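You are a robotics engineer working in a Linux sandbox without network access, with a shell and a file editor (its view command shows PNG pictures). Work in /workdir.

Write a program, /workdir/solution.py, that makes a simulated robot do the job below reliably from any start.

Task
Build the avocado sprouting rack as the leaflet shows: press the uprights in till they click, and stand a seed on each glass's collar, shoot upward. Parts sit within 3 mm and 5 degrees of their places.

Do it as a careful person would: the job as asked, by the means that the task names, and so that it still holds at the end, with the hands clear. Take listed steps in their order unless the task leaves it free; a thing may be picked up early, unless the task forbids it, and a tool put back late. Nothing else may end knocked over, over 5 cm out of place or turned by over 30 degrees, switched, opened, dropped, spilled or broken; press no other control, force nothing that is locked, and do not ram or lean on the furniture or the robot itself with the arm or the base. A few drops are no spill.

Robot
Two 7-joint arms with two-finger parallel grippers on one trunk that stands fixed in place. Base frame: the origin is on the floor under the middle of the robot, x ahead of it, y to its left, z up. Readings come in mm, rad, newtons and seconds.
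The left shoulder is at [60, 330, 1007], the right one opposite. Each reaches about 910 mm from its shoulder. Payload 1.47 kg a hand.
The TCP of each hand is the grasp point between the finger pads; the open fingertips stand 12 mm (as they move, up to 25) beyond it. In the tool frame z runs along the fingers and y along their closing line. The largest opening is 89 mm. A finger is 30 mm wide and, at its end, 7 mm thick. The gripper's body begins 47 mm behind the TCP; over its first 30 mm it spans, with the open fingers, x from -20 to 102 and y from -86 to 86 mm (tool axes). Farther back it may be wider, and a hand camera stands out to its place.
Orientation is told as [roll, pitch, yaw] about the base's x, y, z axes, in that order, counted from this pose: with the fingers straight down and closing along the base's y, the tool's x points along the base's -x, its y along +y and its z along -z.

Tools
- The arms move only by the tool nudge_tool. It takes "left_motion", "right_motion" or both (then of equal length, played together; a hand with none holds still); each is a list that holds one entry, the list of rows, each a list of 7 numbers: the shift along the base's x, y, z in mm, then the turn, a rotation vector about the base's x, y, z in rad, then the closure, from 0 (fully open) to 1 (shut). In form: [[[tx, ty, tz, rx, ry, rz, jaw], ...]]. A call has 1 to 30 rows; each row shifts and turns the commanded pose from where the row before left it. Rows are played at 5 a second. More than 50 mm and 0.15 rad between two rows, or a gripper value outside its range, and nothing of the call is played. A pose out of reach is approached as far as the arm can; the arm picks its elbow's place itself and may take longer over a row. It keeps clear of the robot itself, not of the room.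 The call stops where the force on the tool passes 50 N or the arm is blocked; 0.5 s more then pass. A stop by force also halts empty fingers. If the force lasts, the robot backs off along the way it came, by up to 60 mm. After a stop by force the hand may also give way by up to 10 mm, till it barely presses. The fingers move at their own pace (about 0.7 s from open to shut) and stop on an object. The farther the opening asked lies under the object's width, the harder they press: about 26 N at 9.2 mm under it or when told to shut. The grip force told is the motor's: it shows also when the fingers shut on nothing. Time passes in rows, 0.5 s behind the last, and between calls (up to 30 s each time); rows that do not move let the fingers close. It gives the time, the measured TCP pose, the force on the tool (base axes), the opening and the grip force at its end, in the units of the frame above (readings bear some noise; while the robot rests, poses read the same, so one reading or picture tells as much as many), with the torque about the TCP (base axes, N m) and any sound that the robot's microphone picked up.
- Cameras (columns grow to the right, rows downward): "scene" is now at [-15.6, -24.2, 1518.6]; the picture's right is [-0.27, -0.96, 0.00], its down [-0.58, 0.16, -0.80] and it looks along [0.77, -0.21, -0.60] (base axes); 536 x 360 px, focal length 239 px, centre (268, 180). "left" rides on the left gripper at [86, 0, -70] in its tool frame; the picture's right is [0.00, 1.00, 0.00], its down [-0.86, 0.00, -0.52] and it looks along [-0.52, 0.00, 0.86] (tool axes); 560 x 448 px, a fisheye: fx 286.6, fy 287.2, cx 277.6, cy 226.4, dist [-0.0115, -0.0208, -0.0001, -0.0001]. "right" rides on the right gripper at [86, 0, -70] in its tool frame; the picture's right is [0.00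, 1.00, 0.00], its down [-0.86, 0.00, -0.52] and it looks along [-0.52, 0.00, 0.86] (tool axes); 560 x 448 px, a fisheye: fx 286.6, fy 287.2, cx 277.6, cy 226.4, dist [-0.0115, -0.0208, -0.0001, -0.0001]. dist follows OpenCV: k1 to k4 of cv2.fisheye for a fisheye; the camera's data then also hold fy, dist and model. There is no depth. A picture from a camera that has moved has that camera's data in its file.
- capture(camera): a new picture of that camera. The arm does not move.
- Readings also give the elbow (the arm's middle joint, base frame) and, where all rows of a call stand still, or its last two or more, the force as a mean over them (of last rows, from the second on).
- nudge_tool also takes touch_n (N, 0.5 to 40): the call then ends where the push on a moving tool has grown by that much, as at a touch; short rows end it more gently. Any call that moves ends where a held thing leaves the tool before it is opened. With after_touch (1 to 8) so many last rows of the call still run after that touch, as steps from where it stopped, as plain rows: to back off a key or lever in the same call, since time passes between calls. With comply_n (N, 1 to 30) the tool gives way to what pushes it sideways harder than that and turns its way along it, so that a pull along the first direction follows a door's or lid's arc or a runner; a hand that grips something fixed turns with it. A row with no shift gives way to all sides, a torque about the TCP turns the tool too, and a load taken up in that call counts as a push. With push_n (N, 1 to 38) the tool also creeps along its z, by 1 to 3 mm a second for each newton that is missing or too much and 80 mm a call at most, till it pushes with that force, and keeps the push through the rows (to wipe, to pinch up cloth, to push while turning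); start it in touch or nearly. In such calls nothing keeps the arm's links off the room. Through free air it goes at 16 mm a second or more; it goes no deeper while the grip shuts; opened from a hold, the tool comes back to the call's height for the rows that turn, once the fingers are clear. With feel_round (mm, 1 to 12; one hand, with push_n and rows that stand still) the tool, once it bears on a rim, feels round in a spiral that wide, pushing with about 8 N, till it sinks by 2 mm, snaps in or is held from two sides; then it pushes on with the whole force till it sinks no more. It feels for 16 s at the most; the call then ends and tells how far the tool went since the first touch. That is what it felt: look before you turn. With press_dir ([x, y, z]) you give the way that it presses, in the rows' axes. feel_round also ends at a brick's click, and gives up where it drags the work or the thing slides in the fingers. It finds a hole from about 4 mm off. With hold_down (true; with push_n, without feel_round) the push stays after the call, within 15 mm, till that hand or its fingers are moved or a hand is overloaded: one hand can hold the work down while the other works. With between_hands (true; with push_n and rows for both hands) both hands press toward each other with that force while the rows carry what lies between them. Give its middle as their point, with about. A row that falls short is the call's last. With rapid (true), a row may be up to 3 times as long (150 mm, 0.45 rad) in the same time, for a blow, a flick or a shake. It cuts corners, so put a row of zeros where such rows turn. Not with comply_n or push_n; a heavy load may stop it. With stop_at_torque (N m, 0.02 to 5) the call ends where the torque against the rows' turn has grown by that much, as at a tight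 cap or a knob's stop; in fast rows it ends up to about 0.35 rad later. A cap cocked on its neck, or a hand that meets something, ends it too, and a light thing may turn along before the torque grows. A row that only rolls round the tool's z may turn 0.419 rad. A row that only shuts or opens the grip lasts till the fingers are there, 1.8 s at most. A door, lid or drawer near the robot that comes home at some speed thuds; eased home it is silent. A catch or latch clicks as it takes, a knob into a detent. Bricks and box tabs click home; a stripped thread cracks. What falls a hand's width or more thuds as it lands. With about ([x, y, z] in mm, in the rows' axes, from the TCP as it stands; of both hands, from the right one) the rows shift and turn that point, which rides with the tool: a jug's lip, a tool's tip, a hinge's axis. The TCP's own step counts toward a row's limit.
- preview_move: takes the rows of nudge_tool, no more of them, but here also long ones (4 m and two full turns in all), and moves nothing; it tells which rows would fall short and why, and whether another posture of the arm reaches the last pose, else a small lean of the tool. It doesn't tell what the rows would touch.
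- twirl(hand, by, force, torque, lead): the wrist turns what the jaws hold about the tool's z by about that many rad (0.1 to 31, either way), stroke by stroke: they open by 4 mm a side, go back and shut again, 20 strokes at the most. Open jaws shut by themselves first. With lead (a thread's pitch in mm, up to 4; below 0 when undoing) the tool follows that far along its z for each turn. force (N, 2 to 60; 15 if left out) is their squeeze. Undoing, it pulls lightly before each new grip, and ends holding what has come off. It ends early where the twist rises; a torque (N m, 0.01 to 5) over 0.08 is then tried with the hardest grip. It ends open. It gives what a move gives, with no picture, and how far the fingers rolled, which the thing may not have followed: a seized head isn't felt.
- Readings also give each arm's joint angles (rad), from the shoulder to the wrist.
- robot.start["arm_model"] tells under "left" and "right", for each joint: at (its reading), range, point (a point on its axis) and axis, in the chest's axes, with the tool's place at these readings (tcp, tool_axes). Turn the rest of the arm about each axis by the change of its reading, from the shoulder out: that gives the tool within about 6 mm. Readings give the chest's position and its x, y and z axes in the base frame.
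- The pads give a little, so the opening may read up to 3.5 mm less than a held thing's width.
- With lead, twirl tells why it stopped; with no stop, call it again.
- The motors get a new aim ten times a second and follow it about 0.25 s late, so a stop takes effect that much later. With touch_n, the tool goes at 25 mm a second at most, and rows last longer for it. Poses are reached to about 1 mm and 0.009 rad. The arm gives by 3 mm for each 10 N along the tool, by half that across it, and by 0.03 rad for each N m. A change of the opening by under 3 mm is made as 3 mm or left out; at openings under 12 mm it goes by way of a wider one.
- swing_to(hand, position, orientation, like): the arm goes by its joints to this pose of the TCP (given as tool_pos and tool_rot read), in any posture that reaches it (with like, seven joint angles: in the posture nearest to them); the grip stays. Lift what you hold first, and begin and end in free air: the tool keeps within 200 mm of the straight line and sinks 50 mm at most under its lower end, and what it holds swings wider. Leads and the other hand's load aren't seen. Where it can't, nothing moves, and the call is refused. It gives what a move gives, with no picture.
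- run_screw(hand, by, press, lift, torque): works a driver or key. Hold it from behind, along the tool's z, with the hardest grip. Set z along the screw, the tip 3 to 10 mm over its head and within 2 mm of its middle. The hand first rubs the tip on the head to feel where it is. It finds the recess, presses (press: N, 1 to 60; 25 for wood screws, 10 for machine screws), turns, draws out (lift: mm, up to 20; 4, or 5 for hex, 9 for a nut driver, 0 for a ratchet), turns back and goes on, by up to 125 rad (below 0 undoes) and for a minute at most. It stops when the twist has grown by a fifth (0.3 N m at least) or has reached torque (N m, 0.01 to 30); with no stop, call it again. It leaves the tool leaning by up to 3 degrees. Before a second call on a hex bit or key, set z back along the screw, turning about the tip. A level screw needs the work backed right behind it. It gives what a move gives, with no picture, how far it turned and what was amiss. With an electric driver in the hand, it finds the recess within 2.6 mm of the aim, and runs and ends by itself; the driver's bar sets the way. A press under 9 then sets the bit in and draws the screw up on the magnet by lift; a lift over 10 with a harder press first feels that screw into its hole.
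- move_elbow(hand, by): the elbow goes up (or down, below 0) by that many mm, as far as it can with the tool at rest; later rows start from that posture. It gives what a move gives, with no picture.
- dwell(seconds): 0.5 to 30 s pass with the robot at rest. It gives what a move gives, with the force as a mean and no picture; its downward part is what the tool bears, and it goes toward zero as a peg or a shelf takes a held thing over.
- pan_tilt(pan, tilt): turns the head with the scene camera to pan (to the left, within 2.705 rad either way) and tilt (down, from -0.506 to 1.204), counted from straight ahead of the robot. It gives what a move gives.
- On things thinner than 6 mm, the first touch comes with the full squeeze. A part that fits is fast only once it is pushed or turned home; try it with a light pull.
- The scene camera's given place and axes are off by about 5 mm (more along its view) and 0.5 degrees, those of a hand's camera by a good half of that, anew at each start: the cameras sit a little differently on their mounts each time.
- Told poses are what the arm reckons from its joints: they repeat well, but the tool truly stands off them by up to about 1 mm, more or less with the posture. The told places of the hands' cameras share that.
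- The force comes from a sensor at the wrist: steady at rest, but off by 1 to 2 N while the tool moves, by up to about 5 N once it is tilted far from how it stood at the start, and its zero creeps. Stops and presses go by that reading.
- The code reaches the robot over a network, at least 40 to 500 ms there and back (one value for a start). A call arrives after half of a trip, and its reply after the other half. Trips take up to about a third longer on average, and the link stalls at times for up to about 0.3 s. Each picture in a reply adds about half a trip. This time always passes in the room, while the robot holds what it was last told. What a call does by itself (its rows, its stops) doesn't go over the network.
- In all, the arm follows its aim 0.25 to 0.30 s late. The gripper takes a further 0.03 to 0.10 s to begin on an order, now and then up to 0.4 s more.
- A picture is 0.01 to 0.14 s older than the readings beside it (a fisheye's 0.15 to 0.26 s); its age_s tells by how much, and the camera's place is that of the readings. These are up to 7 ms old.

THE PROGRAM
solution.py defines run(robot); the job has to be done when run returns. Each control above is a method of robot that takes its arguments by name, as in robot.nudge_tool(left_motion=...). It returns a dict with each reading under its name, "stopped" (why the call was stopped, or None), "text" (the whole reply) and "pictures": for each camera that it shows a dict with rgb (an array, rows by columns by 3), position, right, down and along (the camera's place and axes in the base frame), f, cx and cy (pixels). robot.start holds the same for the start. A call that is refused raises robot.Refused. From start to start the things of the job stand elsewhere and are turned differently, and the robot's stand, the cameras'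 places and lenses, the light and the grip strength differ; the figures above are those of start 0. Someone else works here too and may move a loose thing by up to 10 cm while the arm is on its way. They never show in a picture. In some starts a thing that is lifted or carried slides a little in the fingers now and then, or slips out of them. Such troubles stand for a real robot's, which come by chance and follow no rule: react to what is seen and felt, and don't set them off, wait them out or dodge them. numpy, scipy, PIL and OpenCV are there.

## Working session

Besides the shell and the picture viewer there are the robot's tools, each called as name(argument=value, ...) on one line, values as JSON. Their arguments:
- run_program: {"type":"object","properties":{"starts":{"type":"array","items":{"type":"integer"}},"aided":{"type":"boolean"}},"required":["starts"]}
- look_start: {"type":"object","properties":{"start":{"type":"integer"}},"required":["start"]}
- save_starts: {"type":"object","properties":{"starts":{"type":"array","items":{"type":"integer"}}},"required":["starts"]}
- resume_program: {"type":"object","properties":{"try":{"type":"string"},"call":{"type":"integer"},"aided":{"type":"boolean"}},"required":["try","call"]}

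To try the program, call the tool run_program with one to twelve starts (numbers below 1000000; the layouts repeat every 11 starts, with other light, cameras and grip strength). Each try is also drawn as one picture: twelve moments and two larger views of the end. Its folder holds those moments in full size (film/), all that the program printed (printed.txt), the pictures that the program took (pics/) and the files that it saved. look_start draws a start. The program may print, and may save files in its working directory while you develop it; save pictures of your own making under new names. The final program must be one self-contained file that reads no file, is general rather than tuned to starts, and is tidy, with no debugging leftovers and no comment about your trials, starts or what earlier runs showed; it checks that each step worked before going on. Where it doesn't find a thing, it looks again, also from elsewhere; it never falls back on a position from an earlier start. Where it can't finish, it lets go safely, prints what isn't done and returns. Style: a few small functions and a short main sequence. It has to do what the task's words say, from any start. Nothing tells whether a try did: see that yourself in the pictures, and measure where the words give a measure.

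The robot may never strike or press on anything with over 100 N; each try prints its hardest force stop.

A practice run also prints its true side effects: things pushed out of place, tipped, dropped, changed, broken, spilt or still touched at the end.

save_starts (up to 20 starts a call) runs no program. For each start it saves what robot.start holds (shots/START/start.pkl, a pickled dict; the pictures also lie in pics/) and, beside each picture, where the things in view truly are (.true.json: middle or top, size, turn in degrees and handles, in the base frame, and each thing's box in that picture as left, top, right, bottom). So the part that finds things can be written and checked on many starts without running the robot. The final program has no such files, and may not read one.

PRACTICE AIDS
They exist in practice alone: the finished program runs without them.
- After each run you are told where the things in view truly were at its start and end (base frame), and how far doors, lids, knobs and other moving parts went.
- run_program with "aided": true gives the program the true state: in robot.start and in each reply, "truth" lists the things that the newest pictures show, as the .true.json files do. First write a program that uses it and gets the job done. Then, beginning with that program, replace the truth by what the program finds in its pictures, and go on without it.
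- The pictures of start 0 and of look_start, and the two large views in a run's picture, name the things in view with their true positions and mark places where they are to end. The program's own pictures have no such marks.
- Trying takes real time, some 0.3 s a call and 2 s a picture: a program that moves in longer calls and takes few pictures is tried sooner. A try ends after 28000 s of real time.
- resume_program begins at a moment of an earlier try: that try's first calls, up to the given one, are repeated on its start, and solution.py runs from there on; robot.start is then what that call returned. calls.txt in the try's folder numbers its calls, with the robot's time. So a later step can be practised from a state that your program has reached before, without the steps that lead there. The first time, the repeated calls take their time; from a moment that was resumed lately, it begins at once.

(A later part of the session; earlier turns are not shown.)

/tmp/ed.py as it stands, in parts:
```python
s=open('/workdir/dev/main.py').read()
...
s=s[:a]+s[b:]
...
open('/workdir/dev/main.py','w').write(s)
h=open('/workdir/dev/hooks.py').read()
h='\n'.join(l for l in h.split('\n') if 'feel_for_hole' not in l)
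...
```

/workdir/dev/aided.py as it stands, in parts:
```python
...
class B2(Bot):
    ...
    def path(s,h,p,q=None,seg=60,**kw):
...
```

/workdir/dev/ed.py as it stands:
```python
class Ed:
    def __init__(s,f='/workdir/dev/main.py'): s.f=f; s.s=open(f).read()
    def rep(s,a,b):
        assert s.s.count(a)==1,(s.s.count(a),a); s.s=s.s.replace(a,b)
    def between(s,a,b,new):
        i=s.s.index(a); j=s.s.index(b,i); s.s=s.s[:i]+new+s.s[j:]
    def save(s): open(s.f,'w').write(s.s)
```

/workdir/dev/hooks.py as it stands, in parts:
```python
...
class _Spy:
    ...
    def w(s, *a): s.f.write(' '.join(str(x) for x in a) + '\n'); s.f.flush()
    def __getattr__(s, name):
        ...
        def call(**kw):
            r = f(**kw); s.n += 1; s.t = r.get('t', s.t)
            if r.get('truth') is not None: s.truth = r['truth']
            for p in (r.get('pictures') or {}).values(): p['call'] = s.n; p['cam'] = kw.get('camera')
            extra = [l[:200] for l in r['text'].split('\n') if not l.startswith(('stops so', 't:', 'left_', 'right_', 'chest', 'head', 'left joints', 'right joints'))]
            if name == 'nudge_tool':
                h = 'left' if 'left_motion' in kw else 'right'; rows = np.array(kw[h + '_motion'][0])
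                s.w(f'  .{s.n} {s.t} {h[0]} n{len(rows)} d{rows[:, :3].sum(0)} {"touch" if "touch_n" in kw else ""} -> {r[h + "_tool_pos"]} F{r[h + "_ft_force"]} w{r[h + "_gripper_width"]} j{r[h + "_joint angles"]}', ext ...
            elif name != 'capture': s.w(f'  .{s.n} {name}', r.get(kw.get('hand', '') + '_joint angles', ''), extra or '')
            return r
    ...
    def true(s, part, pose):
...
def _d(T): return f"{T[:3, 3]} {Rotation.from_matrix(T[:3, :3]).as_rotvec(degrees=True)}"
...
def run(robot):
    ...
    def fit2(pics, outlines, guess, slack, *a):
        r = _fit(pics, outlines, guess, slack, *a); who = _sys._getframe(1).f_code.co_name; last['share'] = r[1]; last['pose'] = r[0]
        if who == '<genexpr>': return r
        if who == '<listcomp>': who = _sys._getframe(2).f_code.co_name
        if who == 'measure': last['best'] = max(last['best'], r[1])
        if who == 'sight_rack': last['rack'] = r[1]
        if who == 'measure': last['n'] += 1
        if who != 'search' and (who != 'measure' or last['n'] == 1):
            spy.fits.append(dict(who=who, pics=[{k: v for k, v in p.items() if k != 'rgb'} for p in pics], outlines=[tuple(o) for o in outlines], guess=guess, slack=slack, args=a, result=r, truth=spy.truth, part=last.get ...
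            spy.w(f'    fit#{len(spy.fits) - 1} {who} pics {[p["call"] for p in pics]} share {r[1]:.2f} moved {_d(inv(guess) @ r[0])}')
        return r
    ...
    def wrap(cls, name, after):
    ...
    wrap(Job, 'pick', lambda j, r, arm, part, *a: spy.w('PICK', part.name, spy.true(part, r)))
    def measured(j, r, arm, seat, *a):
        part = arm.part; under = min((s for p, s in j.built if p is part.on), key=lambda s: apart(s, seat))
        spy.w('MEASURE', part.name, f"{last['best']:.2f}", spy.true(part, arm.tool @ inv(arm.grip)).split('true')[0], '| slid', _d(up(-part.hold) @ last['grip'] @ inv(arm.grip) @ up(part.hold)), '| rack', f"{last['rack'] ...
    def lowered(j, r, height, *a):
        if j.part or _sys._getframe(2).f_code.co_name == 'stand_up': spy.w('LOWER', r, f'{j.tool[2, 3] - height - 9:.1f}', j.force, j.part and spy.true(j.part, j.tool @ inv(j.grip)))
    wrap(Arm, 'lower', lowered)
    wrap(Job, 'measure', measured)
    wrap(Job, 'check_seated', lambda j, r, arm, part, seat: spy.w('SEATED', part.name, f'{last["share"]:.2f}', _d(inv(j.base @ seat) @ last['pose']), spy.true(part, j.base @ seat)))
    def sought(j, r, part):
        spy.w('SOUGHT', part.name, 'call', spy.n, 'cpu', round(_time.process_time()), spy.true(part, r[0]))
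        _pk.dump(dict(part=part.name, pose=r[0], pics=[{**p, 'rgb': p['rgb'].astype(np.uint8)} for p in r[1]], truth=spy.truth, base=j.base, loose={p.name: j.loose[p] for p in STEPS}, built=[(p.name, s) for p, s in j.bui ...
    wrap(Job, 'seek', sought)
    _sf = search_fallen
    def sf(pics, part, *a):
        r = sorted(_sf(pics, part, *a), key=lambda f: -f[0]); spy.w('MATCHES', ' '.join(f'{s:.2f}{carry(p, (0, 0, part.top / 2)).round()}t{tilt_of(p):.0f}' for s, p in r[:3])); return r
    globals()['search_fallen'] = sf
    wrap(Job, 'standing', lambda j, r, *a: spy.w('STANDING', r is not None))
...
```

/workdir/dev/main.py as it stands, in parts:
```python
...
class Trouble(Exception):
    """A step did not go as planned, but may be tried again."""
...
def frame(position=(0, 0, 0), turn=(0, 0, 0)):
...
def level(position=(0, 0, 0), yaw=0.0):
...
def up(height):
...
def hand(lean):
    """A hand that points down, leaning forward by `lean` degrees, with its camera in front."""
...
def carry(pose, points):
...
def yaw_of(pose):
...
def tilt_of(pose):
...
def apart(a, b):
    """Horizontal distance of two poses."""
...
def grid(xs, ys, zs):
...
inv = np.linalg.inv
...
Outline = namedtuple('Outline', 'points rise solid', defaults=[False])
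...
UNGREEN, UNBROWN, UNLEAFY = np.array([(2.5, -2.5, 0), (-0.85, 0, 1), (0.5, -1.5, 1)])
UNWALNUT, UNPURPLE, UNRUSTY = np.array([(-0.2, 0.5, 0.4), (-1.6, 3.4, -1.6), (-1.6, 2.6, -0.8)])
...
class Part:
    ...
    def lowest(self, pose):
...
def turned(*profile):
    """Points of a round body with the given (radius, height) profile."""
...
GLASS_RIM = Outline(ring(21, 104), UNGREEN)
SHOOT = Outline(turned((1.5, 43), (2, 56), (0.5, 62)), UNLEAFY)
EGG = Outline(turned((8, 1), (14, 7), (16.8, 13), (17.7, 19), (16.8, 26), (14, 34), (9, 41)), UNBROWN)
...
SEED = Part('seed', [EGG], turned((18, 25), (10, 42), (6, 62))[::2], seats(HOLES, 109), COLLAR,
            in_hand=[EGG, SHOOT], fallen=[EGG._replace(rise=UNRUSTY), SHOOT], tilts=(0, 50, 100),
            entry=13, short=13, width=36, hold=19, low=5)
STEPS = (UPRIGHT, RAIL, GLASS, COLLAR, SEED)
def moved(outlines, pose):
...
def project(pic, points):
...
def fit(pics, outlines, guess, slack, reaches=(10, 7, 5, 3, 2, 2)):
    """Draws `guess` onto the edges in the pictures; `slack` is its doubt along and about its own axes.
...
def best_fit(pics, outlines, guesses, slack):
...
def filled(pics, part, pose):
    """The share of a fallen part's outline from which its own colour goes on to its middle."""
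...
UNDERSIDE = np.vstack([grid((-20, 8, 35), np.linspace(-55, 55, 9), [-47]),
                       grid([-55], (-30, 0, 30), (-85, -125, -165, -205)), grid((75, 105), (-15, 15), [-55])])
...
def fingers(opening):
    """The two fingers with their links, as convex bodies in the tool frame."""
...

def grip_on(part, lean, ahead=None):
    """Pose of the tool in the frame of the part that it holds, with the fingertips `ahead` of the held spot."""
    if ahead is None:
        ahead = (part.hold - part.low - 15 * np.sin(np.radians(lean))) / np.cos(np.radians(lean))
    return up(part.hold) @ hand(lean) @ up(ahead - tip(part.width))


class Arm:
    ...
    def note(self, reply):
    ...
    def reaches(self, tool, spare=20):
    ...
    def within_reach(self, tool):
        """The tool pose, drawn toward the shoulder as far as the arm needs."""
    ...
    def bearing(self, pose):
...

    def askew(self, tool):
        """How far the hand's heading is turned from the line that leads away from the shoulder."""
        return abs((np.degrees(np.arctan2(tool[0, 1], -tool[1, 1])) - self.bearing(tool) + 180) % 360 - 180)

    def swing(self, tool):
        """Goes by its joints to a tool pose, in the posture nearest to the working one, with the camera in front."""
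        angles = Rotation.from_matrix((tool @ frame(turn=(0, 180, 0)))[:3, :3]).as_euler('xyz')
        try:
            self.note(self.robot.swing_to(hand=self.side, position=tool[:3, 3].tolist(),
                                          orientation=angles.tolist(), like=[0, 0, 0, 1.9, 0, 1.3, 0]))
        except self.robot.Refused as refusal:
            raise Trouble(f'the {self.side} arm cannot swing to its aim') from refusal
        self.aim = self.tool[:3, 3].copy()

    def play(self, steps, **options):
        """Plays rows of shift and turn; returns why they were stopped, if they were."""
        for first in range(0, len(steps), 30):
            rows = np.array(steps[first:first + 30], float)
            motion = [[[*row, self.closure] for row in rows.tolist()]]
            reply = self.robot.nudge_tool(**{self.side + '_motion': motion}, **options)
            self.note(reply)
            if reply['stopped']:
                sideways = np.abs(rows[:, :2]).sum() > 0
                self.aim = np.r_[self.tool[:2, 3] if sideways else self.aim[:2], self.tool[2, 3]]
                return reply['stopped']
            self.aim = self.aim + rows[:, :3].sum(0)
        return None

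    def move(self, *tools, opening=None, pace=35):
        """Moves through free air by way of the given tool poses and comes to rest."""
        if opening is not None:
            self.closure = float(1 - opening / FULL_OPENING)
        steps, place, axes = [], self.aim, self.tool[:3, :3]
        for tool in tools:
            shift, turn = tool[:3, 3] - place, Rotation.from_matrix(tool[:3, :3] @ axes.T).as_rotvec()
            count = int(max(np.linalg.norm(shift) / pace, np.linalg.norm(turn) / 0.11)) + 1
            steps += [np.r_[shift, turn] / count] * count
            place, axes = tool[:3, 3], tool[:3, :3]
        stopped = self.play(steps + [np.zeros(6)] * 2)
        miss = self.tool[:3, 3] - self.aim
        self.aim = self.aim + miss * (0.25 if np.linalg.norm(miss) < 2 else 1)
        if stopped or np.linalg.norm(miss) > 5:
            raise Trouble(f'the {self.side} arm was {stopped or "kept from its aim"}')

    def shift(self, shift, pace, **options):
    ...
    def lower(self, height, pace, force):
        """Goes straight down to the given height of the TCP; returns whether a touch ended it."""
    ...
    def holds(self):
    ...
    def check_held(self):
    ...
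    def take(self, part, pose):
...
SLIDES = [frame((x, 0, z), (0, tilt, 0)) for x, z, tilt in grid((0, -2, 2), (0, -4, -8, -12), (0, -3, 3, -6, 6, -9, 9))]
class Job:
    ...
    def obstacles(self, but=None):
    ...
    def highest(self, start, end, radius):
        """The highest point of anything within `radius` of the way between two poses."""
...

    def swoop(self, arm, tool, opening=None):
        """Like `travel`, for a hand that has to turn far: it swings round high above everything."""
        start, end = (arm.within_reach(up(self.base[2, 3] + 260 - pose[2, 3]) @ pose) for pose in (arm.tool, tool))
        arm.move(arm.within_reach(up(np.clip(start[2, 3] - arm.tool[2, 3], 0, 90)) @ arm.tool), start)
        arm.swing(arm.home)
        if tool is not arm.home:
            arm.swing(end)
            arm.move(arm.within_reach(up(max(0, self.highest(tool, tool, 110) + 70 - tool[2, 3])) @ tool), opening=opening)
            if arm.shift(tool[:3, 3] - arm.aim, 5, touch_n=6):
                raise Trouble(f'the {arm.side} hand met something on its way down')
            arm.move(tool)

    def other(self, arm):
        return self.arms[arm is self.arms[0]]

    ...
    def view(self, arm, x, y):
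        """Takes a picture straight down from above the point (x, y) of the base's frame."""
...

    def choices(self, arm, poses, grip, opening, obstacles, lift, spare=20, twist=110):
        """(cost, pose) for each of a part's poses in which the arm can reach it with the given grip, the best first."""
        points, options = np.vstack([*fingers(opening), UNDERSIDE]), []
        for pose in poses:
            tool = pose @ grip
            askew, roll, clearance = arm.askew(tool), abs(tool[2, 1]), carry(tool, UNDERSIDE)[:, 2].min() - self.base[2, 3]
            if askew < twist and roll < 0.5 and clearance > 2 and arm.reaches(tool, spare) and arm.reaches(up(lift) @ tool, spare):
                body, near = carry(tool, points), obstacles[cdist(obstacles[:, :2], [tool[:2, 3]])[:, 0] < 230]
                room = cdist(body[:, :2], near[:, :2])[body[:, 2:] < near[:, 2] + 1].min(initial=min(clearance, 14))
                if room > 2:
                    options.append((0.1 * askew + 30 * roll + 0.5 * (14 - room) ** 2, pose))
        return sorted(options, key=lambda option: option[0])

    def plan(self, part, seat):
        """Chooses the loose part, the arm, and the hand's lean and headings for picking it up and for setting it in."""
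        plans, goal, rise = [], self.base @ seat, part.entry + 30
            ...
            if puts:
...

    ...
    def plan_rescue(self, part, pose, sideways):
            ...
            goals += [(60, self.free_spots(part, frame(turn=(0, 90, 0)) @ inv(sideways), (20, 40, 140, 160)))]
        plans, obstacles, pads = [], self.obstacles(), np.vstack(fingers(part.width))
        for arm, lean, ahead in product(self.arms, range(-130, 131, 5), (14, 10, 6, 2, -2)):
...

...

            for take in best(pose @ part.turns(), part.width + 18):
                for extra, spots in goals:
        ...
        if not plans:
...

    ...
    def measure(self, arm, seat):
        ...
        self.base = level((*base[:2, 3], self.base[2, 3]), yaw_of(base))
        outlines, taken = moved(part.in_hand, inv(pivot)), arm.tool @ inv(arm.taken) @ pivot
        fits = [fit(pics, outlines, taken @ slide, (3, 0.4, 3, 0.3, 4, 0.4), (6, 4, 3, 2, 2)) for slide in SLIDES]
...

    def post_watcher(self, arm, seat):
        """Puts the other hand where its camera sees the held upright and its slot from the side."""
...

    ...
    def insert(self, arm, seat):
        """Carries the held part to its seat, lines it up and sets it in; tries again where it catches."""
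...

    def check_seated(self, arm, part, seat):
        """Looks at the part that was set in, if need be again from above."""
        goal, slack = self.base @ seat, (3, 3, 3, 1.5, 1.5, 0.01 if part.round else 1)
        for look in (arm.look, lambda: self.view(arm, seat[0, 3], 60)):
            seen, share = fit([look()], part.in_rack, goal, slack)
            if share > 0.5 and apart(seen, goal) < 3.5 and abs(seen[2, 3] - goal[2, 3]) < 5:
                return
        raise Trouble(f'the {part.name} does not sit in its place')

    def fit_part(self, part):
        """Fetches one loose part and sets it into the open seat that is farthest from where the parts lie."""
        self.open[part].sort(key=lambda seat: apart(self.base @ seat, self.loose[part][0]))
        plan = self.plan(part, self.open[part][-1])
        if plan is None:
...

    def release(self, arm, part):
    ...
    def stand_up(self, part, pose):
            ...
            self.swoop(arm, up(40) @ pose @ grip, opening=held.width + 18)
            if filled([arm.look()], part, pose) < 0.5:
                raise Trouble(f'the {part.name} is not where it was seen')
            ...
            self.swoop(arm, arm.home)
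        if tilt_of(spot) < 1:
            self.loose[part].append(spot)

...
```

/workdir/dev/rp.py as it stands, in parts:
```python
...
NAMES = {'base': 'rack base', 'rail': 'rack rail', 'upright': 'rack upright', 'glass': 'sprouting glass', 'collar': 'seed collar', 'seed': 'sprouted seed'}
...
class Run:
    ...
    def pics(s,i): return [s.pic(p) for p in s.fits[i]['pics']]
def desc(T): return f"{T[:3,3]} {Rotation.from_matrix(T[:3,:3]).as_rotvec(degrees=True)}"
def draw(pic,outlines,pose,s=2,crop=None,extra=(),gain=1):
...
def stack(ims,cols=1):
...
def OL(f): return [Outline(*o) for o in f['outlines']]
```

```bash
cd /workdir; cat > /tmp/e.py <<'E'
import sys; sys.path.insert(0,'/workdir/dev')
from ed import Ed
e=Ed()
e.rep("SHOOT = Outline(turned((1.5, 43), (2, 56), (0.5, 62)), UNLEAFY)","SHOOT = Outline(turned((1.5, 43), (2.4, 55), (0.4, 62)), UNLEAFY)")
e.rep("""            in_hand=[EGG, SHOOT], fallen=[EGG._replace(rise=UNRUSTY), SHOOT], tilts=(0, 50, 100),
            entry=13, short=13, width=36, hold=19, low=5)""","""            in_rack=[EGG, SHOOT], fallen=[EGG._replace(rise=UNRUSTY), SHOOT], tilts=(0, 50, 100),
            entry=13, short=11, width=36, hold=19, low=12.5)""")
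# arm
e.rep("""        try:
            self.note(self.robot.swing_to(hand=self.side, position=tool[:3, 3].tolist(),
                                          orientation=angles.tolist(), like=[0, 0, 0, 1.9, 0, 1.3, 0]))
        except self.robot.Refused as refusal:
            raise Trouble(f'the {self.side} arm cannot swing to its aim') from refusal
        self.aim = self.tool[:3, 3].copy()
""","""        try:
            reply = self.robot.swing_to(hand=self.side, position=tool[:3, 3].tolist(), orientation=angles.tolist(),
                                        like=[0, 0, 0, 1.9, 0, 1.3, 0])
        except self.robot.Refused:
            return self.move(tool)
        self.note(reply)
        self.aim = self.tool[:3, 3].copy()
        if reply['stopped']:
            raise Trouble(f'the {self.side} arm was {reply["stopped"]}')
""")
e.rep('''"""Goes by its joints to a tool pose, in the posture nearest to the working one, with the camera in front."""''','''"""Goes to a tool pose by its joints, in the posture nearest to the working one, or else in a straight line."""''')
e.rep("""            if reply['stopped']:
                sideways""","""            if reply['stopped'] or 'out of reach' in reply['text']:
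                sideways""")
e.rep("""        miss = self.tool[:3, 3] - self.aim
        self.aim = self.aim + miss *""","""        miss = self.tool[:3, 3] - place
        self.aim = place + miss *""")
e.between("    def swoop(","    def other(",'''    def rise(self, arm):
        """Lifts the hand high above everything and turns it back to a plain posture there."""
        top = self.overhead(arm, arm.tool)
        arm.move(arm.within_reach(up(np.clip(top[2, 3] - arm.tool[2, 3], 0, 90)) @ arm.tool), top)
        arm.swing(self.overhead(arm, arm.plain(top)))

    def overhead(self, arm, tool):
        return arm.within_reach(up(self.base[2, 3] + 260 - tool[2, 3]) @ tool)

    def swoop(self, arm, tool, opening=None):
        """Like `travel`, for a hand that has to turn far: it swings round high up and feels its way down."""
        self.rise(arm)
        arm.swing(self.overhead(arm, arm.plain(tool)))
        arm.swing(self.overhead(arm, tool))
        arm.move(arm.within_reach(up(max(0, self.highest(tool, tool, 110) + 70 - tool[2, 3])) @ tool), opening=opening)
        if stopped := arm.shift(tool[:3, 3] - arm.aim, 5, touch_n=6):
            raise Trouble(f'the {arm.side} arm was {stopped}')
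        arm.move(tool)

''')
e.rep('''    def askew(self, tool):''','''    def plain(self, tool):
        """The easiest orientation of the hand at the place of `tool`."""
        return level(tool[:3, 3], self.bearing(tool)) @ hand(10)

    def askew(self, tool):''')
e.between("    def choices(","    def plan(",'''    def choices(self, arm, poses, grip, opening, obstacles, lift, spare=20, twist=110):
        """(cost, pose) for each of a part's poses in which the arm can reach it with the given grip, the best first."""
        points, options = np.vstack([*fingers(opening), UNDERSIDE]), []
        for pose in poses:
            tool = pose @ grip
            askew, roll, clearance = arm.askew(tool), abs(tool[2, 1]), carry(tool, UNDERSIDE)[:, 2].min() - self.base[2, 3]
            if askew < twist and roll < 0.5 and clearance > 2 and arm.reaches(tool, spare) and arm.reaches(up(lift) @ tool, spare):
                squeeze = max(14 - min(clearance, room(carry(tool, points), obstacles)), 0)
                options.append((0.1 * askew + 30 * roll + 0.5 * squeeze ** 2, pose))
        return sorted(options, key=lambda option: option[0])

''')
e.rep('''def grip_on(part''','''def room(points, obstacles):
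    """How far the points stay, sideways, from all obstacle points that are as high as they are."""
    near = obstacles[cdist(obstacles[:, :2], points[:1, :2])[:, 0] < 280]
    return cdist(points[:, :2], near[:, :2])[points[:, 2:] < near[:, 2] + 1].min(initial=np.inf)


def grip_on(part''')
e.between("        plans, obstacles, pads = [], self.obstacles()","            for take in best(",'''        plans, obstacles = [], self.obstacles()
        for arm, lean, ahead in product(self.arms, range(-130, 131, 5), (14, 10, 6, 2, -2)):
            grip = sideways @ grip_on(part, lean, ahead)

            def best(poses, opening):
                swept = carry(grip, np.vstack([UNDERSIDE, *fingers(part.width), *fingers(opening - 8), *fingers(opening)]))
                for cost, p in self.choices(arm, poses, grip, opening, obstacles, 40, spare=10, twist=180):
                    if carry(p, swept)[:, 2].min() > part.lowest(p) + 1.5 and room(carry(p, swept), obstacles) > 2.5:
                        return [(cost, p)]
                return []

''')
e.between("        outlines, taken = moved(part.in_hand","    def post_watcher",'''        if part is not SEED:
            outlines, taken = moved(part.in_hand, inv(pivot)), arm.tool @ inv(arm.taken) @ pivot
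            fits = [fit(pics, outlines, taken @ slide, (3, 0.4, 3, 0.3, 4, 0.4), (6, 4, 3, 2, 2)) for slide in SLIDES]
            seen, share = max(fits, key=lambda f: f[1] + 0.04 * (f is fits[0]))
            if share > 0.45:
                arm.grip = pivot @ inv(seen) @ arm.tool
        return True

''')
e.between("    def check_seated(","    def fit_part(",'''    def check_seated(self, arm, part, seat):
        """Looks at the part that was set in, if need be again from above."""
        goal, outlines = self.base @ seat @ up(part.hold), moved(part.in_rack, up(-part.hold))
        guesses, slack = [goal], (3, 3, 3, 1.5, 1.5, 0.01 if part.round else 1)
        if part is SEED:
            guesses, slack = [goal @ frame(turn=turn) for turn in grid(*[(-10, 0, 10)] * 2, [0])], (3, 3, 0.7, 6, 6, 0.01)
        for look in (arm.look, lambda: self.view(arm, seat[0, 3], 60)):
            seen, share = best_fit([look()], outlines, guesses, slack)
            if share > 0.5 and apart(seen, goal) < 3.5 and abs(seen[2, 3] - goal[2, 3]) < 5 and tilt_of(seen) < 5:
                return
        raise Trouble(f'the {part.name} does not sit in its place')

''')
e.between("            if filled([arm.look()], part, pose)","        if tilt_of(spot) < 1",'''            pics, middle = [arm.look()], frame(carry(pose, (0, 0, part.top / 2)))
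            seen, _ = fit(pics, moved(part.fallen, inv(middle) @ pose), middle, (2, 2, 0.05, 0.05, 0.05, 2))
            pose = seen @ inv(middle) @ pose
            if filled(pics, part, pose) < 0.6:
                raise Trouble(f'the {part.name} is not where it was seen')
            arm.move(up(40) @ pose @ grip)
            arm.lower((pose @ grip)[2, 3], 3, 4)
            arm.take(held, pose)
            self.swoop(arm, up(15) @ spot @ arm.grip)
            arm.check_held()
        finally:
            if arm.holds():
                arm.lower((spot @ arm.grip)[2, 3] - 8, 2, 3)
            self.release(arm, held)
            self.rise(arm)
''')
e.save()
h=Ed('/workdir/dev/hooks.py')
h.rep("""    wrap(Job, 'check_seated', lambda j, r, arm, part, seat: spy.w('SEATED', part.name, f'{last["share"]:.2f}', _d(inv(j.base @ seat) @ last['pose']), spy.true(part, j.base @ seat)))
""","""    wrap(Job, 'check_seated', lambda j, r, arm, part, seat: spy.w('SEATED', part.name, f'{last["share"]:.2f}', _d(inv(j.base @ seat @ up(part.hold)) @ last['pose']), spy.true(part, j.base @ seat)))
    _bf = best_fit
    def bf(pics, outlines, guesses, slack):
        r = _bf(pics, outlines, guesses, slack); last['pose'], last['share'] = r; who = _sys._getframe(1).f_code.co_name
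        if who == 'check_seated':
            spy.fits.append(dict(who=who, pics=[{k: v for k, v in p.items() if k != 'rgb'} for p in pics], outlines=[tuple(o) for o in outlines], guess=guesses[len(guesses) // 2], slack=slack, args=(), result=r, truth=spy.truth, part=last.get('part')))
            spy.w(f'    fit#{len(spy.fits) - 1} {who} pics {[p["call"] for p in pics]} share {r[1]:.2f} moved {_d(inv(guesses[len(guesses) // 2]) @ r[0])}')
        return r
    globals()['best_fit'] = bf
""")
h.rep("if who != 'search' and","if who not in ('search', 'search_fallen') and")
h.rep("            r = f(**kw); s.n += 1","            try: r = f(**kw)\n            except s.Refused as x: s.w('REFUSED', name, x, kw if name == 'swing_to' else ''); raise\n            s.n += 1")
h.save()
E
python3 /tmp/e.py; grep -n "for pose in arm.home\|arm.home" dev/main.py dev/tip.py | cut -c1-150; for s in 25 27; do grep -vE "^  \.|^    fit" runs/029_start$s/log.txt | grep -B22 -A12 "does not go into" | cut -c1-175; echo; done
```

```text
dev/main.py:643:        """Brings the arm home, out of the way, and unwinds its joints."""
dev/main.py:644:        if apart(arm.tool, arm.home) > 20:
dev/main.py:646:                self.travel(arm, arm.home, opening=60)
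dev/main.py:647:            arm.swing(arm.home)
dev/main.py:1004:            arm.swing(arm.home)
dev/tip.py:4:    for arm in job.arms: arm.swing(arm.home)
dev/tip.py:26:                    p = arm.look(); ends.append(dict(pic={**p, 'rgb': p['rgb'].astype(np.uint8)}, pose=q)); job.swoop(arm, arm.home)
LOWER True 13.4 [-0.3 -0.5  1.1] err [-0.1 -0.6  2.2] tilt 0.3/1 true [694.0, 118.0, 813.0] yaw -90.0
LOWER True 14.7 [-0.6 -0.4  1.3] err [ 0.1 -1.2  2.5] tilt 0.4/1 true [694.0, 117.0, 814.0] yaw -90.0
LOWER True 13.8 [-0.5 -0.8  1.1] err [ 0.3 -1.3  1.6] tilt 0.3/1 true [694.0, 119.0, 814.0] yaw -90.0
LOWER True 14.8 [-0.4 -0.2  1.5] err [-0.4 -1.   1.6] tilt 0.3/1 true [695.0, 117.0, 815.0] yaw -89.0
LOWER True 14.4 [-0.8 -0.4  1.6] err [ 0.3 -1.   2.2] tilt 0.3/1 true [695.0, 118.0, 814.0] yaw -90.0
MEASURE upright 0.81 err [-0.4 -1.5  1.9] tilt 1.9/3  | slid [ 1.3  0.8 -3.7] [ 0.1 -0.4  0.3] | rack 0.97 err [-0.7 -1.  -0.6] 
LOWER True 13.2 [-0.1 -0.7  1.1] err [ 0.1 -1.5  2.1] tilt 0.3/1 true [693.0, 119.0, 813.0] yaw -89.0
LOWER True 13.9 [ 0.1 -1.   1.5] err [-0.6 -0.6  2.8] tilt 0.5/0 true [693.0, 118.0, 813.0] yaw -90.0
LOWER True 13.8 [ 0.  -1.8  1.4] err [ 0.1 -1.3  2.7] tilt 0.3/1 true [692.0, 119.0, 813.0] yaw -90.0
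LOWER True 13.4 [ 0.  -0.7  1. ] err [-0.6 -0.5  2.3] tilt 0.2/1 true [693.0, 118.0, 813.0] yaw -89.0
LOWER True 14.8 [-0.3 -0.4  1.2] err [-0.2 -0.8  1.7] tilt 0.3/1 true [694.0, 120.0, 815.0] yaw -89.0
LOWER True 13.8 [-0.8 -0.2  0.9] err [-0.  -0.7  1.7] tilt 0.1/1 true [693.0, 118.0, 814.0] yaw -89.0
LOWER True 13.9 [-0.6 -1.   0.8] err [ 0.3 -1.2  1.8] tilt 0.1/1 true [693.0, 119.0, 814.0] yaw -89.0
MEASURE upright 0.82 err [-0.3 -0.6  1.8] tilt 0.3/1  | slid [ 1.4  0.8 -3.8] [ 0.1 -0.5  0.4] | rack 0.98 err [-1.  -0.8 -0.6] 
LOWER True 14.1 [-0.3 -1.   0.9] err [ 0.2 -1.4  2. ] tilt 0.4/1 true [693.0, 119.0, 814.0] yaw -89.0
LOWER True 13.6 [-0.2 -0.9  0.9] err [-0.3 -1.4  2.5] tilt 0.3/1 true [693.0, 119.0, 813.0] yaw -89.0
LOWER True 14.6 [-0.1 -0.8  1.2] err [-0.  -0.7  1.5] tilt 0.3/1 true [693.0, 120.0, 815.0] yaw -89.0
LOWER True 13.6 [-0.5 -0.4  0.8] err [-0.  -0.4  2.5] tilt 0.3/1 true [693.0, 118.0, 813.0] yaw -89.0
LOWER True 14.5 [-0.5 -0.7  1.1] err [ 0.5 -0.5  2.4] tilt 0.2/1 true [694.0, 119.0, 814.0] yaw -89.0
LOWER True 14.7 [-0.7 -0.7  2. ] err [-0.1 -0.9  2.6] tilt 0.4/1 true [695.0, 118.0, 814.0] yaw -89.0
LOWER True 13.9 [-0.2 -0.9  0.8] err [-0.4 -1.1  1.8] tilt 0.5/1 true [694.0, 119.0, 814.0] yaw -89.0
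LOWER True 4.0 [-0.3 -0.7  1.6] err [ 0.3 -0.8  1.9] tilt 0.3/0 true [586.0, 272.0, 801.0] yaw -88.0
PRINT Trying again: the upright does not go into its place.
MATCHES 0.73[586. 272. 799.]t1 0.07[733. 238. 790.]t47 0.06[704. 237. 863.]t2
SOUGHT upright call 187 cpu 132 err [ 0.4 -0.2 -1.4] tilt 1.3/0 true [586.0, 272.0, 800.0] yaw -88.0
STANDING True
=== upright call 189
PLAN left lean 44 take [585.9 272.4 759.4] 1 put 3
PICK upright err [-0.6 -0.  -1.1] tilt 0.0/0 true [586.0, 272.0, 801.0] yaw -88.0
MEASURE upright 1.00 err [-1.3  0.2  0.7] tilt 0.8/1  | slid [-0.6  0.   1. ] [ 0.  -0.7  0. ] | rack 0.98 err [-1.1 -0.5 -0.6] 
LOWER True 11.3 [-0.4  0.   1.3] err [-1.1  0.2  0.2] tilt 0.1/1 true [693.0, 118.0, 813.0] yaw -87.0
LOWER True 1.9 [-0.9 -0.3  2.1] err [-1.6  0.2 -0.2] tilt 0.1/1 true [693.0, 118.0, 804.0] yaw -87.0
CLICKED err [ 0.   0.4 -1.1] tilt 0.0/0 true [692.0, 118.0, 803.0] yaw -87.0
=== rail call 214
PLAN right lean 20 take [593.  -40.  753.4] 93 put 93

=== upright call 46
PLAN left lean 10 take [583.1 276.3 758.7] 2 put 3
PICK upright err [-1.7 -0.3 -0.8] tilt 0.0/0 true [585.0, 276.0, 800.0] yaw -87.0
MEASURE upright 0.90 err [-1.5  0.   0.5] tilt 0.2/0  | slid [0.8 0.3 2.7] [ 0.1 -0.2  0. ] | rack 0.98 err [-0.7  0.3 -1.3] 
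LOWER True 3.8 [ 0.8 -0.3 -0.2] err [-1.7 -0.4  1. ] tilt 0.2/0 true [696.0, 120.0, 804.0] yaw -87.0
CLICKED err [-1.   0.  -1.8] tilt 0.0/0 true [695.0, 120.0, 803.0] yaw -87.0
=== rail call 72
PLAN right lean 22 take [591.8 -35.5 752.7] 93 put 93
PICK rail err [  1.9 -29.2  -1.3] tilt 0.0/0 true [585.0, -7.0, 760.0] yaw -87.0
MEASURE rail 0.42 err [  1.3 -29.2  -1. ] tilt 0.1/0  | slid [-0. -0.  0.] [-0. -0. -0.] | rack 0.97 err [ 0.8 -0.4 -1.3] 
LOWER False -7.8 [1.4 2.4 0.6] err [  1.4 -30.1  -6. ] tilt 0.9/9 true [702.0, 1.0, 827.0] yaw -87.0
MEASURE rail 0.45 err [  1.6 -29.6  -5.9] tilt 0.2/9  | slid [-0. -0.  0.] [-0. -0. -0.] | rack 0.98 err [ 0.5 -0.6 -1.3] 
LOWER False -7.0 [-0.7  0.7  0. ] err [  1.5 -30.3  -6.2] tilt 0.6/9 true [702.0, 1.0, 828.0] yaw -87.0
MEASURE rail 0.44 err [  1.4 -29.6  -5.6] tilt 0.4/8  | slid [-0. -0.  0.] [-0. -0. -0.] | rack 0.99 err [ 0.5 -0.5 -1.3] 
LOWER False -6.9 [-0.1 -0.2 -0.9] err [  1.9 -29.8  -6.1] tilt 0.5/9 true [702.0, 1.0, 828.0] yaw -87.0
MEASURE rail 0.43 err [  1.5 -30.1  -5.4] tilt 0.4/8  | slid [-0. -0.  0.] [-0. -0. -0.] | rack 0.97 err [ 0.8 -0.7 -1.3] 
LOWER False -8.1 [-0.5  1.   0.8] err [  1.3 -30.   -7.3] tilt 1.0/10 true [703.0, -1.0, 828.0] yaw -87.0
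MEASURE rail 0.44 err [  1.8 -29.8  -6.6] tilt 0.2/9  | slid [-0. -0.  0.] [-0. -0. -0.] | rack 0.97 err [ 0.5 -0.7 -1.3] 
LOWER False -7.2 [-0.6  0.6  0.5] err [  2.2 -29.9  -6.4] tilt 0.8/10 true [701.0, 0.0, 828.0] yaw -86.0
MEASURE rail 0.45 err [  1.1 -30.4  -5.8] tilt 0.2/9  | slid [-0. -0.  0.] [-0. -0. -0.] | rack 0.98 err [ 0.3 -0.6 -1.3] 
LOWER False -7.0 [-0.5 -0.3 -0.8] err [  1.4 -30.   -6.2] tilt 0.4/9 true [703.0, 0.0, 828.0] yaw -86.0
LOWER True 1.2 [-0.5  0.6  0.4] err [  2.2 -30.1  -2.1] tilt 0.2/0 true [585.0, -6.0, 761.0] yaw -86.0
PRINT Trying again: the rail does not go into its place.
MATCHES 0.84[585.  -7. 759.]t1 0.56[581.  63. 758.]t1 0.55[589. -77. 759.]t0
SOUGHT rail call 124 cpu 118 err [ 0.2 -1.3 -0.9] tilt 0.6/0 true [585.0, -6.0, 760.0] yaw -86.0
STANDING True
=== rail call 126
PLAN right lean 24 take [585.2  -7.4 752.7] 94 put 93
PICK rail err [ 0.3 -0.8 -1.3] tilt 0.0/0 true [585.0, -6.0, 760.0] yaw -86.0
MEASURE rail 0.83 err [-0.  -0.9  0.2] tilt 0.3/0  | slid [0.  0.  1.2] [0.  0.2 0.1] | rack 0.99 err [ 0.6 -0.7 -1.3] 
LOWER True 1.3 [-0.8 -0.5 -0.3] err [-0.2 -0.  -0. ] tilt 0.2/0 true [704.0, -30.0, 830.0] yaw -87.0
SEATED rail 0.78 [0.9 0.4 0.9] [-0.2  0.3 -0.1] err [-0.4 -0.7 -1.3] tilt 0.0/0 true [704.0, -30.0, 830.0] yaw -87.0
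=== glass call 139
PLAN left lean 38 take [759.6 294.  752.7] 0 put -37
PICK glass err [-0.2 -1.1 -1.3] tilt 0.0/0 true [761.0, 294.0, 806.0] yaw -87.0
```

```bash
cd /workdir; grep -vE "^  \." runs/029_start25/log.txt | awk '/=== upright/{n++} n>=1' | head -36 | cut -c1-175; grep -E "^  \.(5[5-9]|6[0-9]) " runs/029_start25/log.txt | cut -c1-200; python3 - <<'E'
import glob,re,collections,numpy as np
D=collections.defaultdict(list)
for f in glob.glob('/workdir/runs/02[0-9]*/log.txt'):
    part=None;k=0
    for l in open(f):
        if l.startswith('==='): part=l.split()[1];k=0
        m=re.match(r'\s+fit#\d+ pick .*share (\S+)',l)
        if m and part: D[part,k].append(float(m[1]));k+=1
for k,v in sorted(D.items()): print(k,len(v),np.sort(v)[:8],np.median(v))
E
```

```text
=== upright call 22
PLAN right lean 20 take [589.9 207.7 759.4] 4 put 2
    fit#0 pick pics [26] share 0.81 moved [-0.6 -0.4 -0. ] [-0.  -0.  -1.6]
    fit#1 pick pics [29] share 0.81 moved [ 0.5 -0.5 -0. ] [ 0.  -0.   0.3]
PICK upright err [-0.1 -2.1 -1.1] tilt 0.0/0 true [590.0, 209.0, 801.0] yaw -87.0
    fit#2 sight_rack pics [33] share 0.96 moved [ 0.1 -1.5  0.3] [ 0. -0. -0.]
    fit#3 sight_rack pics [34] share 0.97 moved [-1.1 -0.4 -0.2] [0.  0.  0.7]
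    fit#4 measure pics [33, 34] share 1.00 moved [-0.4  0.6  2. ] [-0.  -1.1  0.3]
MEASURE upright 1.00 err [-1.7 -0.9  1.7] tilt 1.0/0  | slid [-0.4  0.6  2. ] [-0.  -1.1  0.3] | rack 0.97 err [ 0.8  0.1 -0.6] 
LOWER True 12.2 [ 0.  -1.5  0.1] err [-1.1 -1.   1.1] tilt 0.2/1 true [710.0, -185.0, 813.0] yaw -88.0
LOWER True 3.5 [ 0.3 -1.   0.4] err [-0.9 -1.3  1.4] tilt 0.1/1 true [709.0, -184.0, 804.0] yaw -88.0
CLICKED err [-0.2 -0.8 -1.1] tilt 0.0/0 true [709.0, -184.0, 803.0] yaw -88.0
=== upright call 48
PLAN left lean 10 take [587.  271.4 759.4] 1 put 2
    fit#5 pick pics [53] share 0.80 moved [-0.7  0.2 -0. ] [ 0.  -0.   1.2]
    fit#6 pick pics [56] share 0.64 moved [-0.  -0.4 -0. ] [ 0.  -0.   1.4]
PICK upright err [-1.8 -1.7 -1.1] tilt 0.0/0 true [588.0, 273.0, 801.0] yaw -88.0
    fit#7 sight_rack pics [60] share 0.98 moved [-0.1  2.  -0.2] [0.  0.  0.5]
    fit#8 sight_rack pics [61] share 0.98 moved [-1.1  1.3 -0.5] [0. 0. 0.]
    fit#9 measure pics [60, 61] share 0.81 moved [1.8 0.7 2.5] [0.2 1.  0.3]
MEASURE upright 0.82 err [-0.2 -0.8  1.4] tilt 0.9/0  | slid [1.8 0.7 2.5] [0.2 1.  0.3] | rack 0.98 err [-1.1 -0.1 -0.6] 
LOWER True 12.8 [-0.1 -0.9  0.9] err [-0.  -1.3  1.6] tilt 0.3/1 true [696.0, 116.0, 813.0] yaw -89.0
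LOWER True 13.2 [ 0.  -0.5  0.9] err [ 0.1 -0.7  2.1] tilt 0.1/1 true [695.0, 115.0, 813.0] yaw -90.0
LOWER True 14.7 [-0.1 -0.3  1. ] err [-0.8 -0.8  1.6] tilt 0.1/1 true [696.0, 117.0, 815.0] yaw -89.0
LOWER True 12.9 [ 0.3 -0.7  0.9] err [-0.3 -1.5  1.8] tilt 0.1/1 true [696.0, 116.0, 813.0] yaw -89.0
LOWER True 13.3 [-0.4 -1.9  1.2] err [ 0.1 -1.2  2.1] tilt 0.4/1 true [696.0, 116.0, 813.0] yaw -89.0
LOWER True 13.4 [-1.4  0.2  1.5] err [-0.  -0.7  2.3] tilt 0.1/1 true [696.0, 115.0, 813.0] yaw -89.0
LOWER True 13.4 [-0.5 -0.8  0.7] err [-0.  -1.5  2.3] tilt 0.1/1 true [696.0, 116.0, 813.0] yaw -89.0
    fit#10 sight_rack pics [79] share 0.98 moved [ 0.6  0.2 -0.1] [0. 0. 0.]
    fit#11 sight_rack pics [80] share 0.98 moved [-0.6 -0.7 -0.7] [ 0.   0.  -0.4]
    fit#12 measure pics [79, 80] share 0.80 moved [2.  0.8 2.5] [0.2 1.2 0.3]
MEASURE upright 0.83 err [-0.1 -0.5  2.2] tilt 0.4/1  | slid [2.  0.8 2.5] [0.2 1.2 0.3] | rack 0.98 err [-0.3 -0.5 -0.6] 
LOWER True 13.0 [-0.5 -0.6  0.9] err [-0.1 -1.4  1.8] tilt 0.2/1 true [696.0, 116.0, 813.0] yaw -89.0
LOWER True 13.2 [ 0.4 -1.   1.1] err [-0.6 -1.3  2. ] tilt 0.3/1 true [696.0, 116.0, 813.0] yaw -89.0
LOWER True 13.3 [-0.2 -2.5  0.6] err [ 0.2 -1.1  2.1] tilt 0.3/1 true [695.0, 116.0, 813.0] yaw -89.0
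LOWER True 13.5 [-0.4 -0.1  0.9] err [ 0.4 -1.2  2.3] tilt 0.4/1 true [695.0, 116.0, 813.0] yaw -89.0
  .55 131.5 l n13 d[  0.   0. -61.] touch -> [586.0, 272.7, 810.6] F[-0.4, -0.5, 0.6] w29.6 j[0.363, 0.337, -0.248, 2.168, 0.115, 0.476, 0.073] 
  .57 132.6 l n1 d[0. 0. 0.]  -> [585.9, 272.5, 810.7] F[-0.3, -1.0, 0.7] w12.0 j[0.363, 0.337, -0.246, 2.168, 0.117, 0.476, 0.073] 
  .58 136.4 l n15 d[ 124.5 -155.3   44.2]  -> [710.0, 116.6, 854.8] F[-0.2, -0.4, 0.3] w12.0 j[0.485, 0.737, -0.211, 1.375, 0.105, 0.876, 0.284] 
  .59 141.2 r n19 d[ 242.2  429.9 -153.9]  -> [641.5, -39.1, 866.6] F[0.2, 0.5, -0.1] w88.8 j[0.117, 0.517, 0.276, 1.85, 1.093, 0.511, -1.81] 
  .62 145.5 l n8 d[-16.8  -1.4 -27.5]  -> [693.6, 115.6, 827.7] F[-0.1, -0.3, 0.2] w12.0 j[0.497, 0.709, -0.201, 1.508, 0.101, 0.757, 0.304] 
  .63 147.3 l n14 d[  0.    0.  -26.1] touch -> [694.0, 115.2, 823.0] F[-0.1, -0.9, 0.9] w12.0 j[0.497, 0.716, -0.199, 1.51, 0.103, 0.747, 0.305] ["stopped in row 6 (left hand): the force on the tool 
  .64 148.7 l n4 d[-1.  -0.1  5. ]  -> [692.6, 115.1, 828.1] F[-0.3, -0.4, 0.3] w12.0 j[0.501, 0.705, -0.201, 1.513, 0.093, 0.756, 0.297] 
  .65 150.7 l n14 d[  0.    0.  -26.8] touch -> [693.1, 114.8, 823.4] F[0.0, -0.5, 0.9] w12.0 j[0.499, 0.71, -0.197, 1.517, 0.094, 0.742, 0.297] ["stopped in row 7 (left hand): the force on the tool c
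  .66 152.1 l n4 d[0.5 0.9 5. ]  -> [693.2, 116.7, 828.5] F[-0.2, -0.4, 0.4] w12.0 j[0.499, 0.702, -0.202, 1.518, 0.094, 0.75, 0.304] 
  .67 153.8 l n14 d[  0.    0.  -27.2] touch -> [693.2, 116.6, 824.9] F[-0.1, -0.3, 1.0] w12.0 j[0.497, 0.709, -0.201, 1.518, 0.094, 0.744, 0.304] ["stopped in row 6 (left hand): the force on the tool
  .68 155.2 l n4 d[ 0.1 -2.   5. ]  -> [692.9, 114.3, 829.6] F[-0.1, -0.6, 0.3] w12.0 j[0.501, 0.702, -0.201, 1.513, 0.091, 0.756, 0.307] 
  .69 157.2 l n15 d[  0.    0.  -28.6] touch -> [693.7, 114.9, 823.1] F[0.3, -0.7, 0.9] w12.0 j[0.499, 0.712, -0.199, 1.517, 0.093, 0.74, 0.309] ["stopped in row 7 (left hand): the force on the tool c
('collar', 0) 73 [0.04 0.68 0.74 0.79 0.79 0.81 0.82 0.82] 0.88
('collar', 1) 72 [0.52 0.66 0.67 0.69 0.69 0.69 0.7  0.71] 0.77
('glass', 0) 77 [0.78 0.78 0.79 0.79 0.8  0.8  0.81 0.81] 0.92
('glass', 1) 77 [0.47 0.77 0.82 0.82 0.83 0.85 0.85 0.86] 0.95
('rail', 0) 22 [0.14 0.55 0.89 0.91 0.95 0.95 0.95 0.96] 0.985
('rail', 1) 21 [0.53 0.73 0.83 0.84 0.87 0.91 0.92 0.93] 0.96
('rail', 2) 1 [0.88] 0.88
('rail', 3) 1 [0.68] 0.68
('seed', 0) 45 [0.01 0.05 0.87 0.9  0.93 0.94 0.94 0.94] 0.97
('seed', 1) 43 [0.47 0.56 0.62 0.63 0.64 0.66 0.68 0.7 ] 0.76
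('upright', 0) 49 [0.43 0.43 0.44 0.45 0.46 0.48 0.66 0.69] 0.84
('upright', 1) 43 [0.58 0.61 0.62 0.64 0.64 0.65 0.65 0.66] 0.73
```

```bash
cd /workdir; grep -l -E "pick pics.*share 0.4[3-8]" runs/02*/log.txt; cat > /tmp/t9.py <<'E'
import sys; sys.path.insert(0,'/workdir/dev')
from rp import *
ims=[]
for run in sorted(glob.glob('/workdir/runs/029*')):
    r=Run(run.split('/')[-1])
    for i,f in enumerate(r.fits):
        if f['part']=='upright' and f['who']=='measure':
            p=r.pics(i); ol=OL(f); g=f['guess']
            T=min([t for t in f['truth'] if t['name']==NAMES['upright']],key=lambda t:np.linalg.norm(t['centre']-g[:3,3]))
            s,sh=fit(p,ol,g,(3,0.4,3,0.3,4,0.4),(6,4,3,2,2)); s2,sh2=fit(p,ol,g,(3,1.5,3,1.5,4,2),(6,4,3,2,2))
            print(run[-7:],i,f'{sh:.2f}',desc(inv(g)@s),f'{sh2:.2f}',desc(inv(g)@s2),'yaw',round(yaw_of(g),1),T['yaw']+90)
            if run.endswith('25') and i in (4,9):
                for q in p:
                    u,v=project(q,g[:3,3]-(0,0,20)).astype(int); R=110; u=min(max(u,R),560-R); v=min(max(v,R),448-R); ims.append(draw(q,ol,s,3,(u-R,v-R,u+R,v+R),gain=1.5))
save(stack(ims,2))
E
python3 /tmp/t9.py
```

```text
runs/022_start6/log.txt
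runs/029_start26/log.txt
runs/029_start32/log.txt
start25 4 1.00 [-0.4  0.6  2. ] [-0.  -1.1  0.3] 0.98 [-0.7  0.3  1.1] [-0.6 -1.9  1.4] yaw 1.6 2.0
start25 9 0.81 [1.8 0.7 2.5] [0.2 1.  0.3] 0.81 [1.9 0.9 2.4] [0.  1.1 0.3] yaw 1.9 0.0
start25 12 0.80 [2.  0.8 2.5] [0.2 1.2 0.3] 0.80 [2.1 1.  2.4] [0.1 1.3 0.1] yaw 2.3 1.0
start25 15 0.81 [2.1 0.8 2.7] [0.2 1.6 0.3] 0.81 [2.1 1.  2.5] [0.1 1.6 0.1] yaw 2.6 1.0
start25 18 0.80 [2.1 0.8 2.7] [0.2 1.2 0.3] 0.80 [2.2 0.9 2.7] [-0.   1.3  0.3] yaw 2.3 1.0
start25 21 0.79 [ 1.3  0.8 -3.7] [ 0.1 -0.4  0.3] 0.78 [ 1.4  1.  -3.7] [-0.1 -0.3  0.3] yaw 2.2 1.0
start25 24 0.82 [ 1.4  0.8 -3.8] [ 0.1 -0.5  0.4] 0.82 [ 1.5  1.  -3.7] [-0.1 -0.4  0.4] yaw 1.9 1.0
start25 50 1.00 [-0.6  0.   1. ] [ 0.  -0.7  0. ] 1.00 [-0.3  0.4  0.3] [ 0.4 -0.8  0.1] yaw 2.2 3.0
start26 4 0.76 [0.9 0.4 2.4] [ 0.1 -0.3  0. ] 0.83 [0.7 1.1 2.2] [-0.8 -0.6 -1. ] yaw 0.5 0.0
start26 7 0.79 [0.7 0.4 2.3] [ 0.1 -0.4  0. ] 0.85 [0.5 1.2 2.2] [-1.  -0.8 -0.9] yaw 0.1 -1.0
start26 10 0.78 [0.9 0.4 2.5] [ 0.1 -0.3  0.1] 0.85 [0.7 1.1 2.4] [-0.6 -0.6 -0.9] yaw 0.1 -1.0
start26 13 0.83 [0.9 0.3 2.7] [ 0.1  0.1 -0. ] 0.86 [0.7 1.1 2.6] [-0.9 -0.2 -1.2] yaw -0.2 -1.0
start26 16 0.84 [0.9 0.4 2.5] [0.1 0.1 0. ] 0.89 [0.7 1.1 2.5] [-0.6 -0.2 -1.2] yaw -0.1 -1.0
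start26 19 0.80 [0.9 0.4 2.8] [ 0.1  0.1 -0. ] 0.87 [0.7 1.1 2.8] [-0.5 -0.1 -1.1] yaw -0.1 -1.0
start26 24 0.84 [3.6 0.4 2.4] [0.2 1.5 0.2] 0.84 [3.5 0.3 2.3] [0.5 1.4 0.3] yaw -0.2 -1.0
start26 27 0.83 [4.2 0.4 2. ] [0.2 0.9 0.2] 0.83 [4.2 0.3 1.8] [0.5 0.9 0.3] yaw -0.6 -1.0
start26 30 0.83 [4.4 0.5 2. ] [0.2 1.1 0.2] 0.83 [4.3 0.3 1.9] [0.6 1.  0.3] yaw -0.8 -2.0
start26 33 0.83 [4.3 0.3 1.8] [0.1 1.2 0.2] 0.82 [4.3 0.3 1.7] [0.4 1.1 0.2] yaw -0.9 -2.0
start27 4 0.97 [ 0.6 -0.6  2. ] [-0.2 -0.5 -0.2] 0.97 [ 0.3 -0.6  1.3] [-1.  -1.1  0.3] yaw 2.9 3.0
start27 9 0.86 [0.8 0.3 2.7] [ 0.1 -0.2  0. ] 0.88 [ 0.6 -0.1  2.4] [ 1.  -0.4 -0.1] yaw 3.2 3.0
start28 4 0.98 [ 0.9 -0.1  1.8] [-0.1  0.   0. ] 0.99 [ 0.9 -0.2  1.6] [-0.3 -0.   0.4] yaw -1.1 -1.0
start28 9 0.84 [0.8 0.1 2.3] [ 0.1  0.3 -0.1] 0.84 [0.7 0.1 2. ] [ 0.6  0.1 -0.4] yaw -0.6 -1.0
start29 4 0.93 [-0.1  0.2  1.2] [ 0.  -2.2  0.1] 0.91 [-0.2  0.1  1.1] [ 0.  -2.4  0.4] yaw 1.5 1.0
start29 9 0.82 [ 2.3  0.  -2.8] [-0.1 -1.5  0.2] 0.82 [ 2.3 -0.1 -2.6] [-0.2 -1.6  0.6] yaw 1.8 1.0
start30 4 0.92 [0.  0.1 1.5] [-0.1 -0.6  0.1] 0.99 [-0.1 -0.5  0.2] [-0.6 -1.3  1.5] yaw 0.2 1.0
start30 9 0.85 [3.2 0.2 1.5] [0.1 0.2 0.1] 0.85 [3.2 0.1 1.4] [0.3 0.2 0.1] yaw 0.5 0.0
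start31 4 0.89 [0.9 0.3 1.2] [ 0.1 -0.1 -0. ] 0.91 [0.7 1.3 1.5] [-0.6 -0.3 -0.7] yaw 2.7 2.0
start31 7 0.89 [0.9 0.5 1.4] [ 0.1 -0.1  0. ] 0.91 [0.7 1.4 1.8] [-0.6 -0.2 -0.6] yaw 2.5 2.0
start31 12 0.83 [2.2 0.4 2.4] [0.1 0.3 0.3] 0.83 [2.4 0.1 2.6] [0.2 0.5 1. ] yaw 2.4 2.0
start32 4 0.96 [ 0.9 -0.4  2.6] [-0.2  0.1 -0.1] 0.92 [ 0.8 -0.1  2.2] [-1.  0.  0.] yaw 3.2 3.0
start32 9 0.83 [ 1.9 -0.   3.3] [0.  0.4 0.1] 0.85 [ 1.7 -0.8  3.5] [0.7 0.1 1.2] yaw 3.3 4.0
start33 4 0.99 [0.4 0.1 1.7] [-0.1 -0.1  0. ] 0.97 [0.3 0.6 1.4] [-0.9 -0.4 -0.2] yaw 0.7 0.0
start33 9 0.86 [1.6 0.3 1.7] [0.2 0.1 0. ] 0.84 [1.5 0.2 1.4] [ 0.7 -0.1 -0.2] yaw 0.3 -1.0
start34 4 0.91 [0.6 0.1 1.9] [-0.  -0.2  0.2] 0.93 [0.3 0.8 1.5] [-1.3 -0.6  0.4] yaw 3.1 3.0
start34 9 0.83 [1.3 0.2 3.3] [0.  0.4 0.1] 0.83 [1.3 0.2 3.4] [-0.   0.5  0.4] yaw 3.3 3.0
start35 4 1.00 [-1.   0.1  1.6] [ 0.   0.2 -0. ] 1.00 [-0.7  0.6  0.5] [ 0.5 -0.1 -0.1] yaw 0.0 0.0
start35 9 0.83 [1.3 0.4 2.3] [0.1 0.3 0.3] 0.83 [1.5 0.1 2.6] [-0.1  0.5  1.3] yaw -0.2 0.0
start36 4 0.86 [-0.4  0.2  1.1] [ 0.  -2.1  0.2] 0.87 [-0.3  0.3  1. ] [-0.2 -2.1  0.2] yaw 1.9 1.0
start36 9 0.84 [1.8 0.2 2.7] [0.  1.  0.3] 0.86 [ 1.7 -0.   2.8] [0.2 1.  0.8] yaw 2.6 2.0
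```

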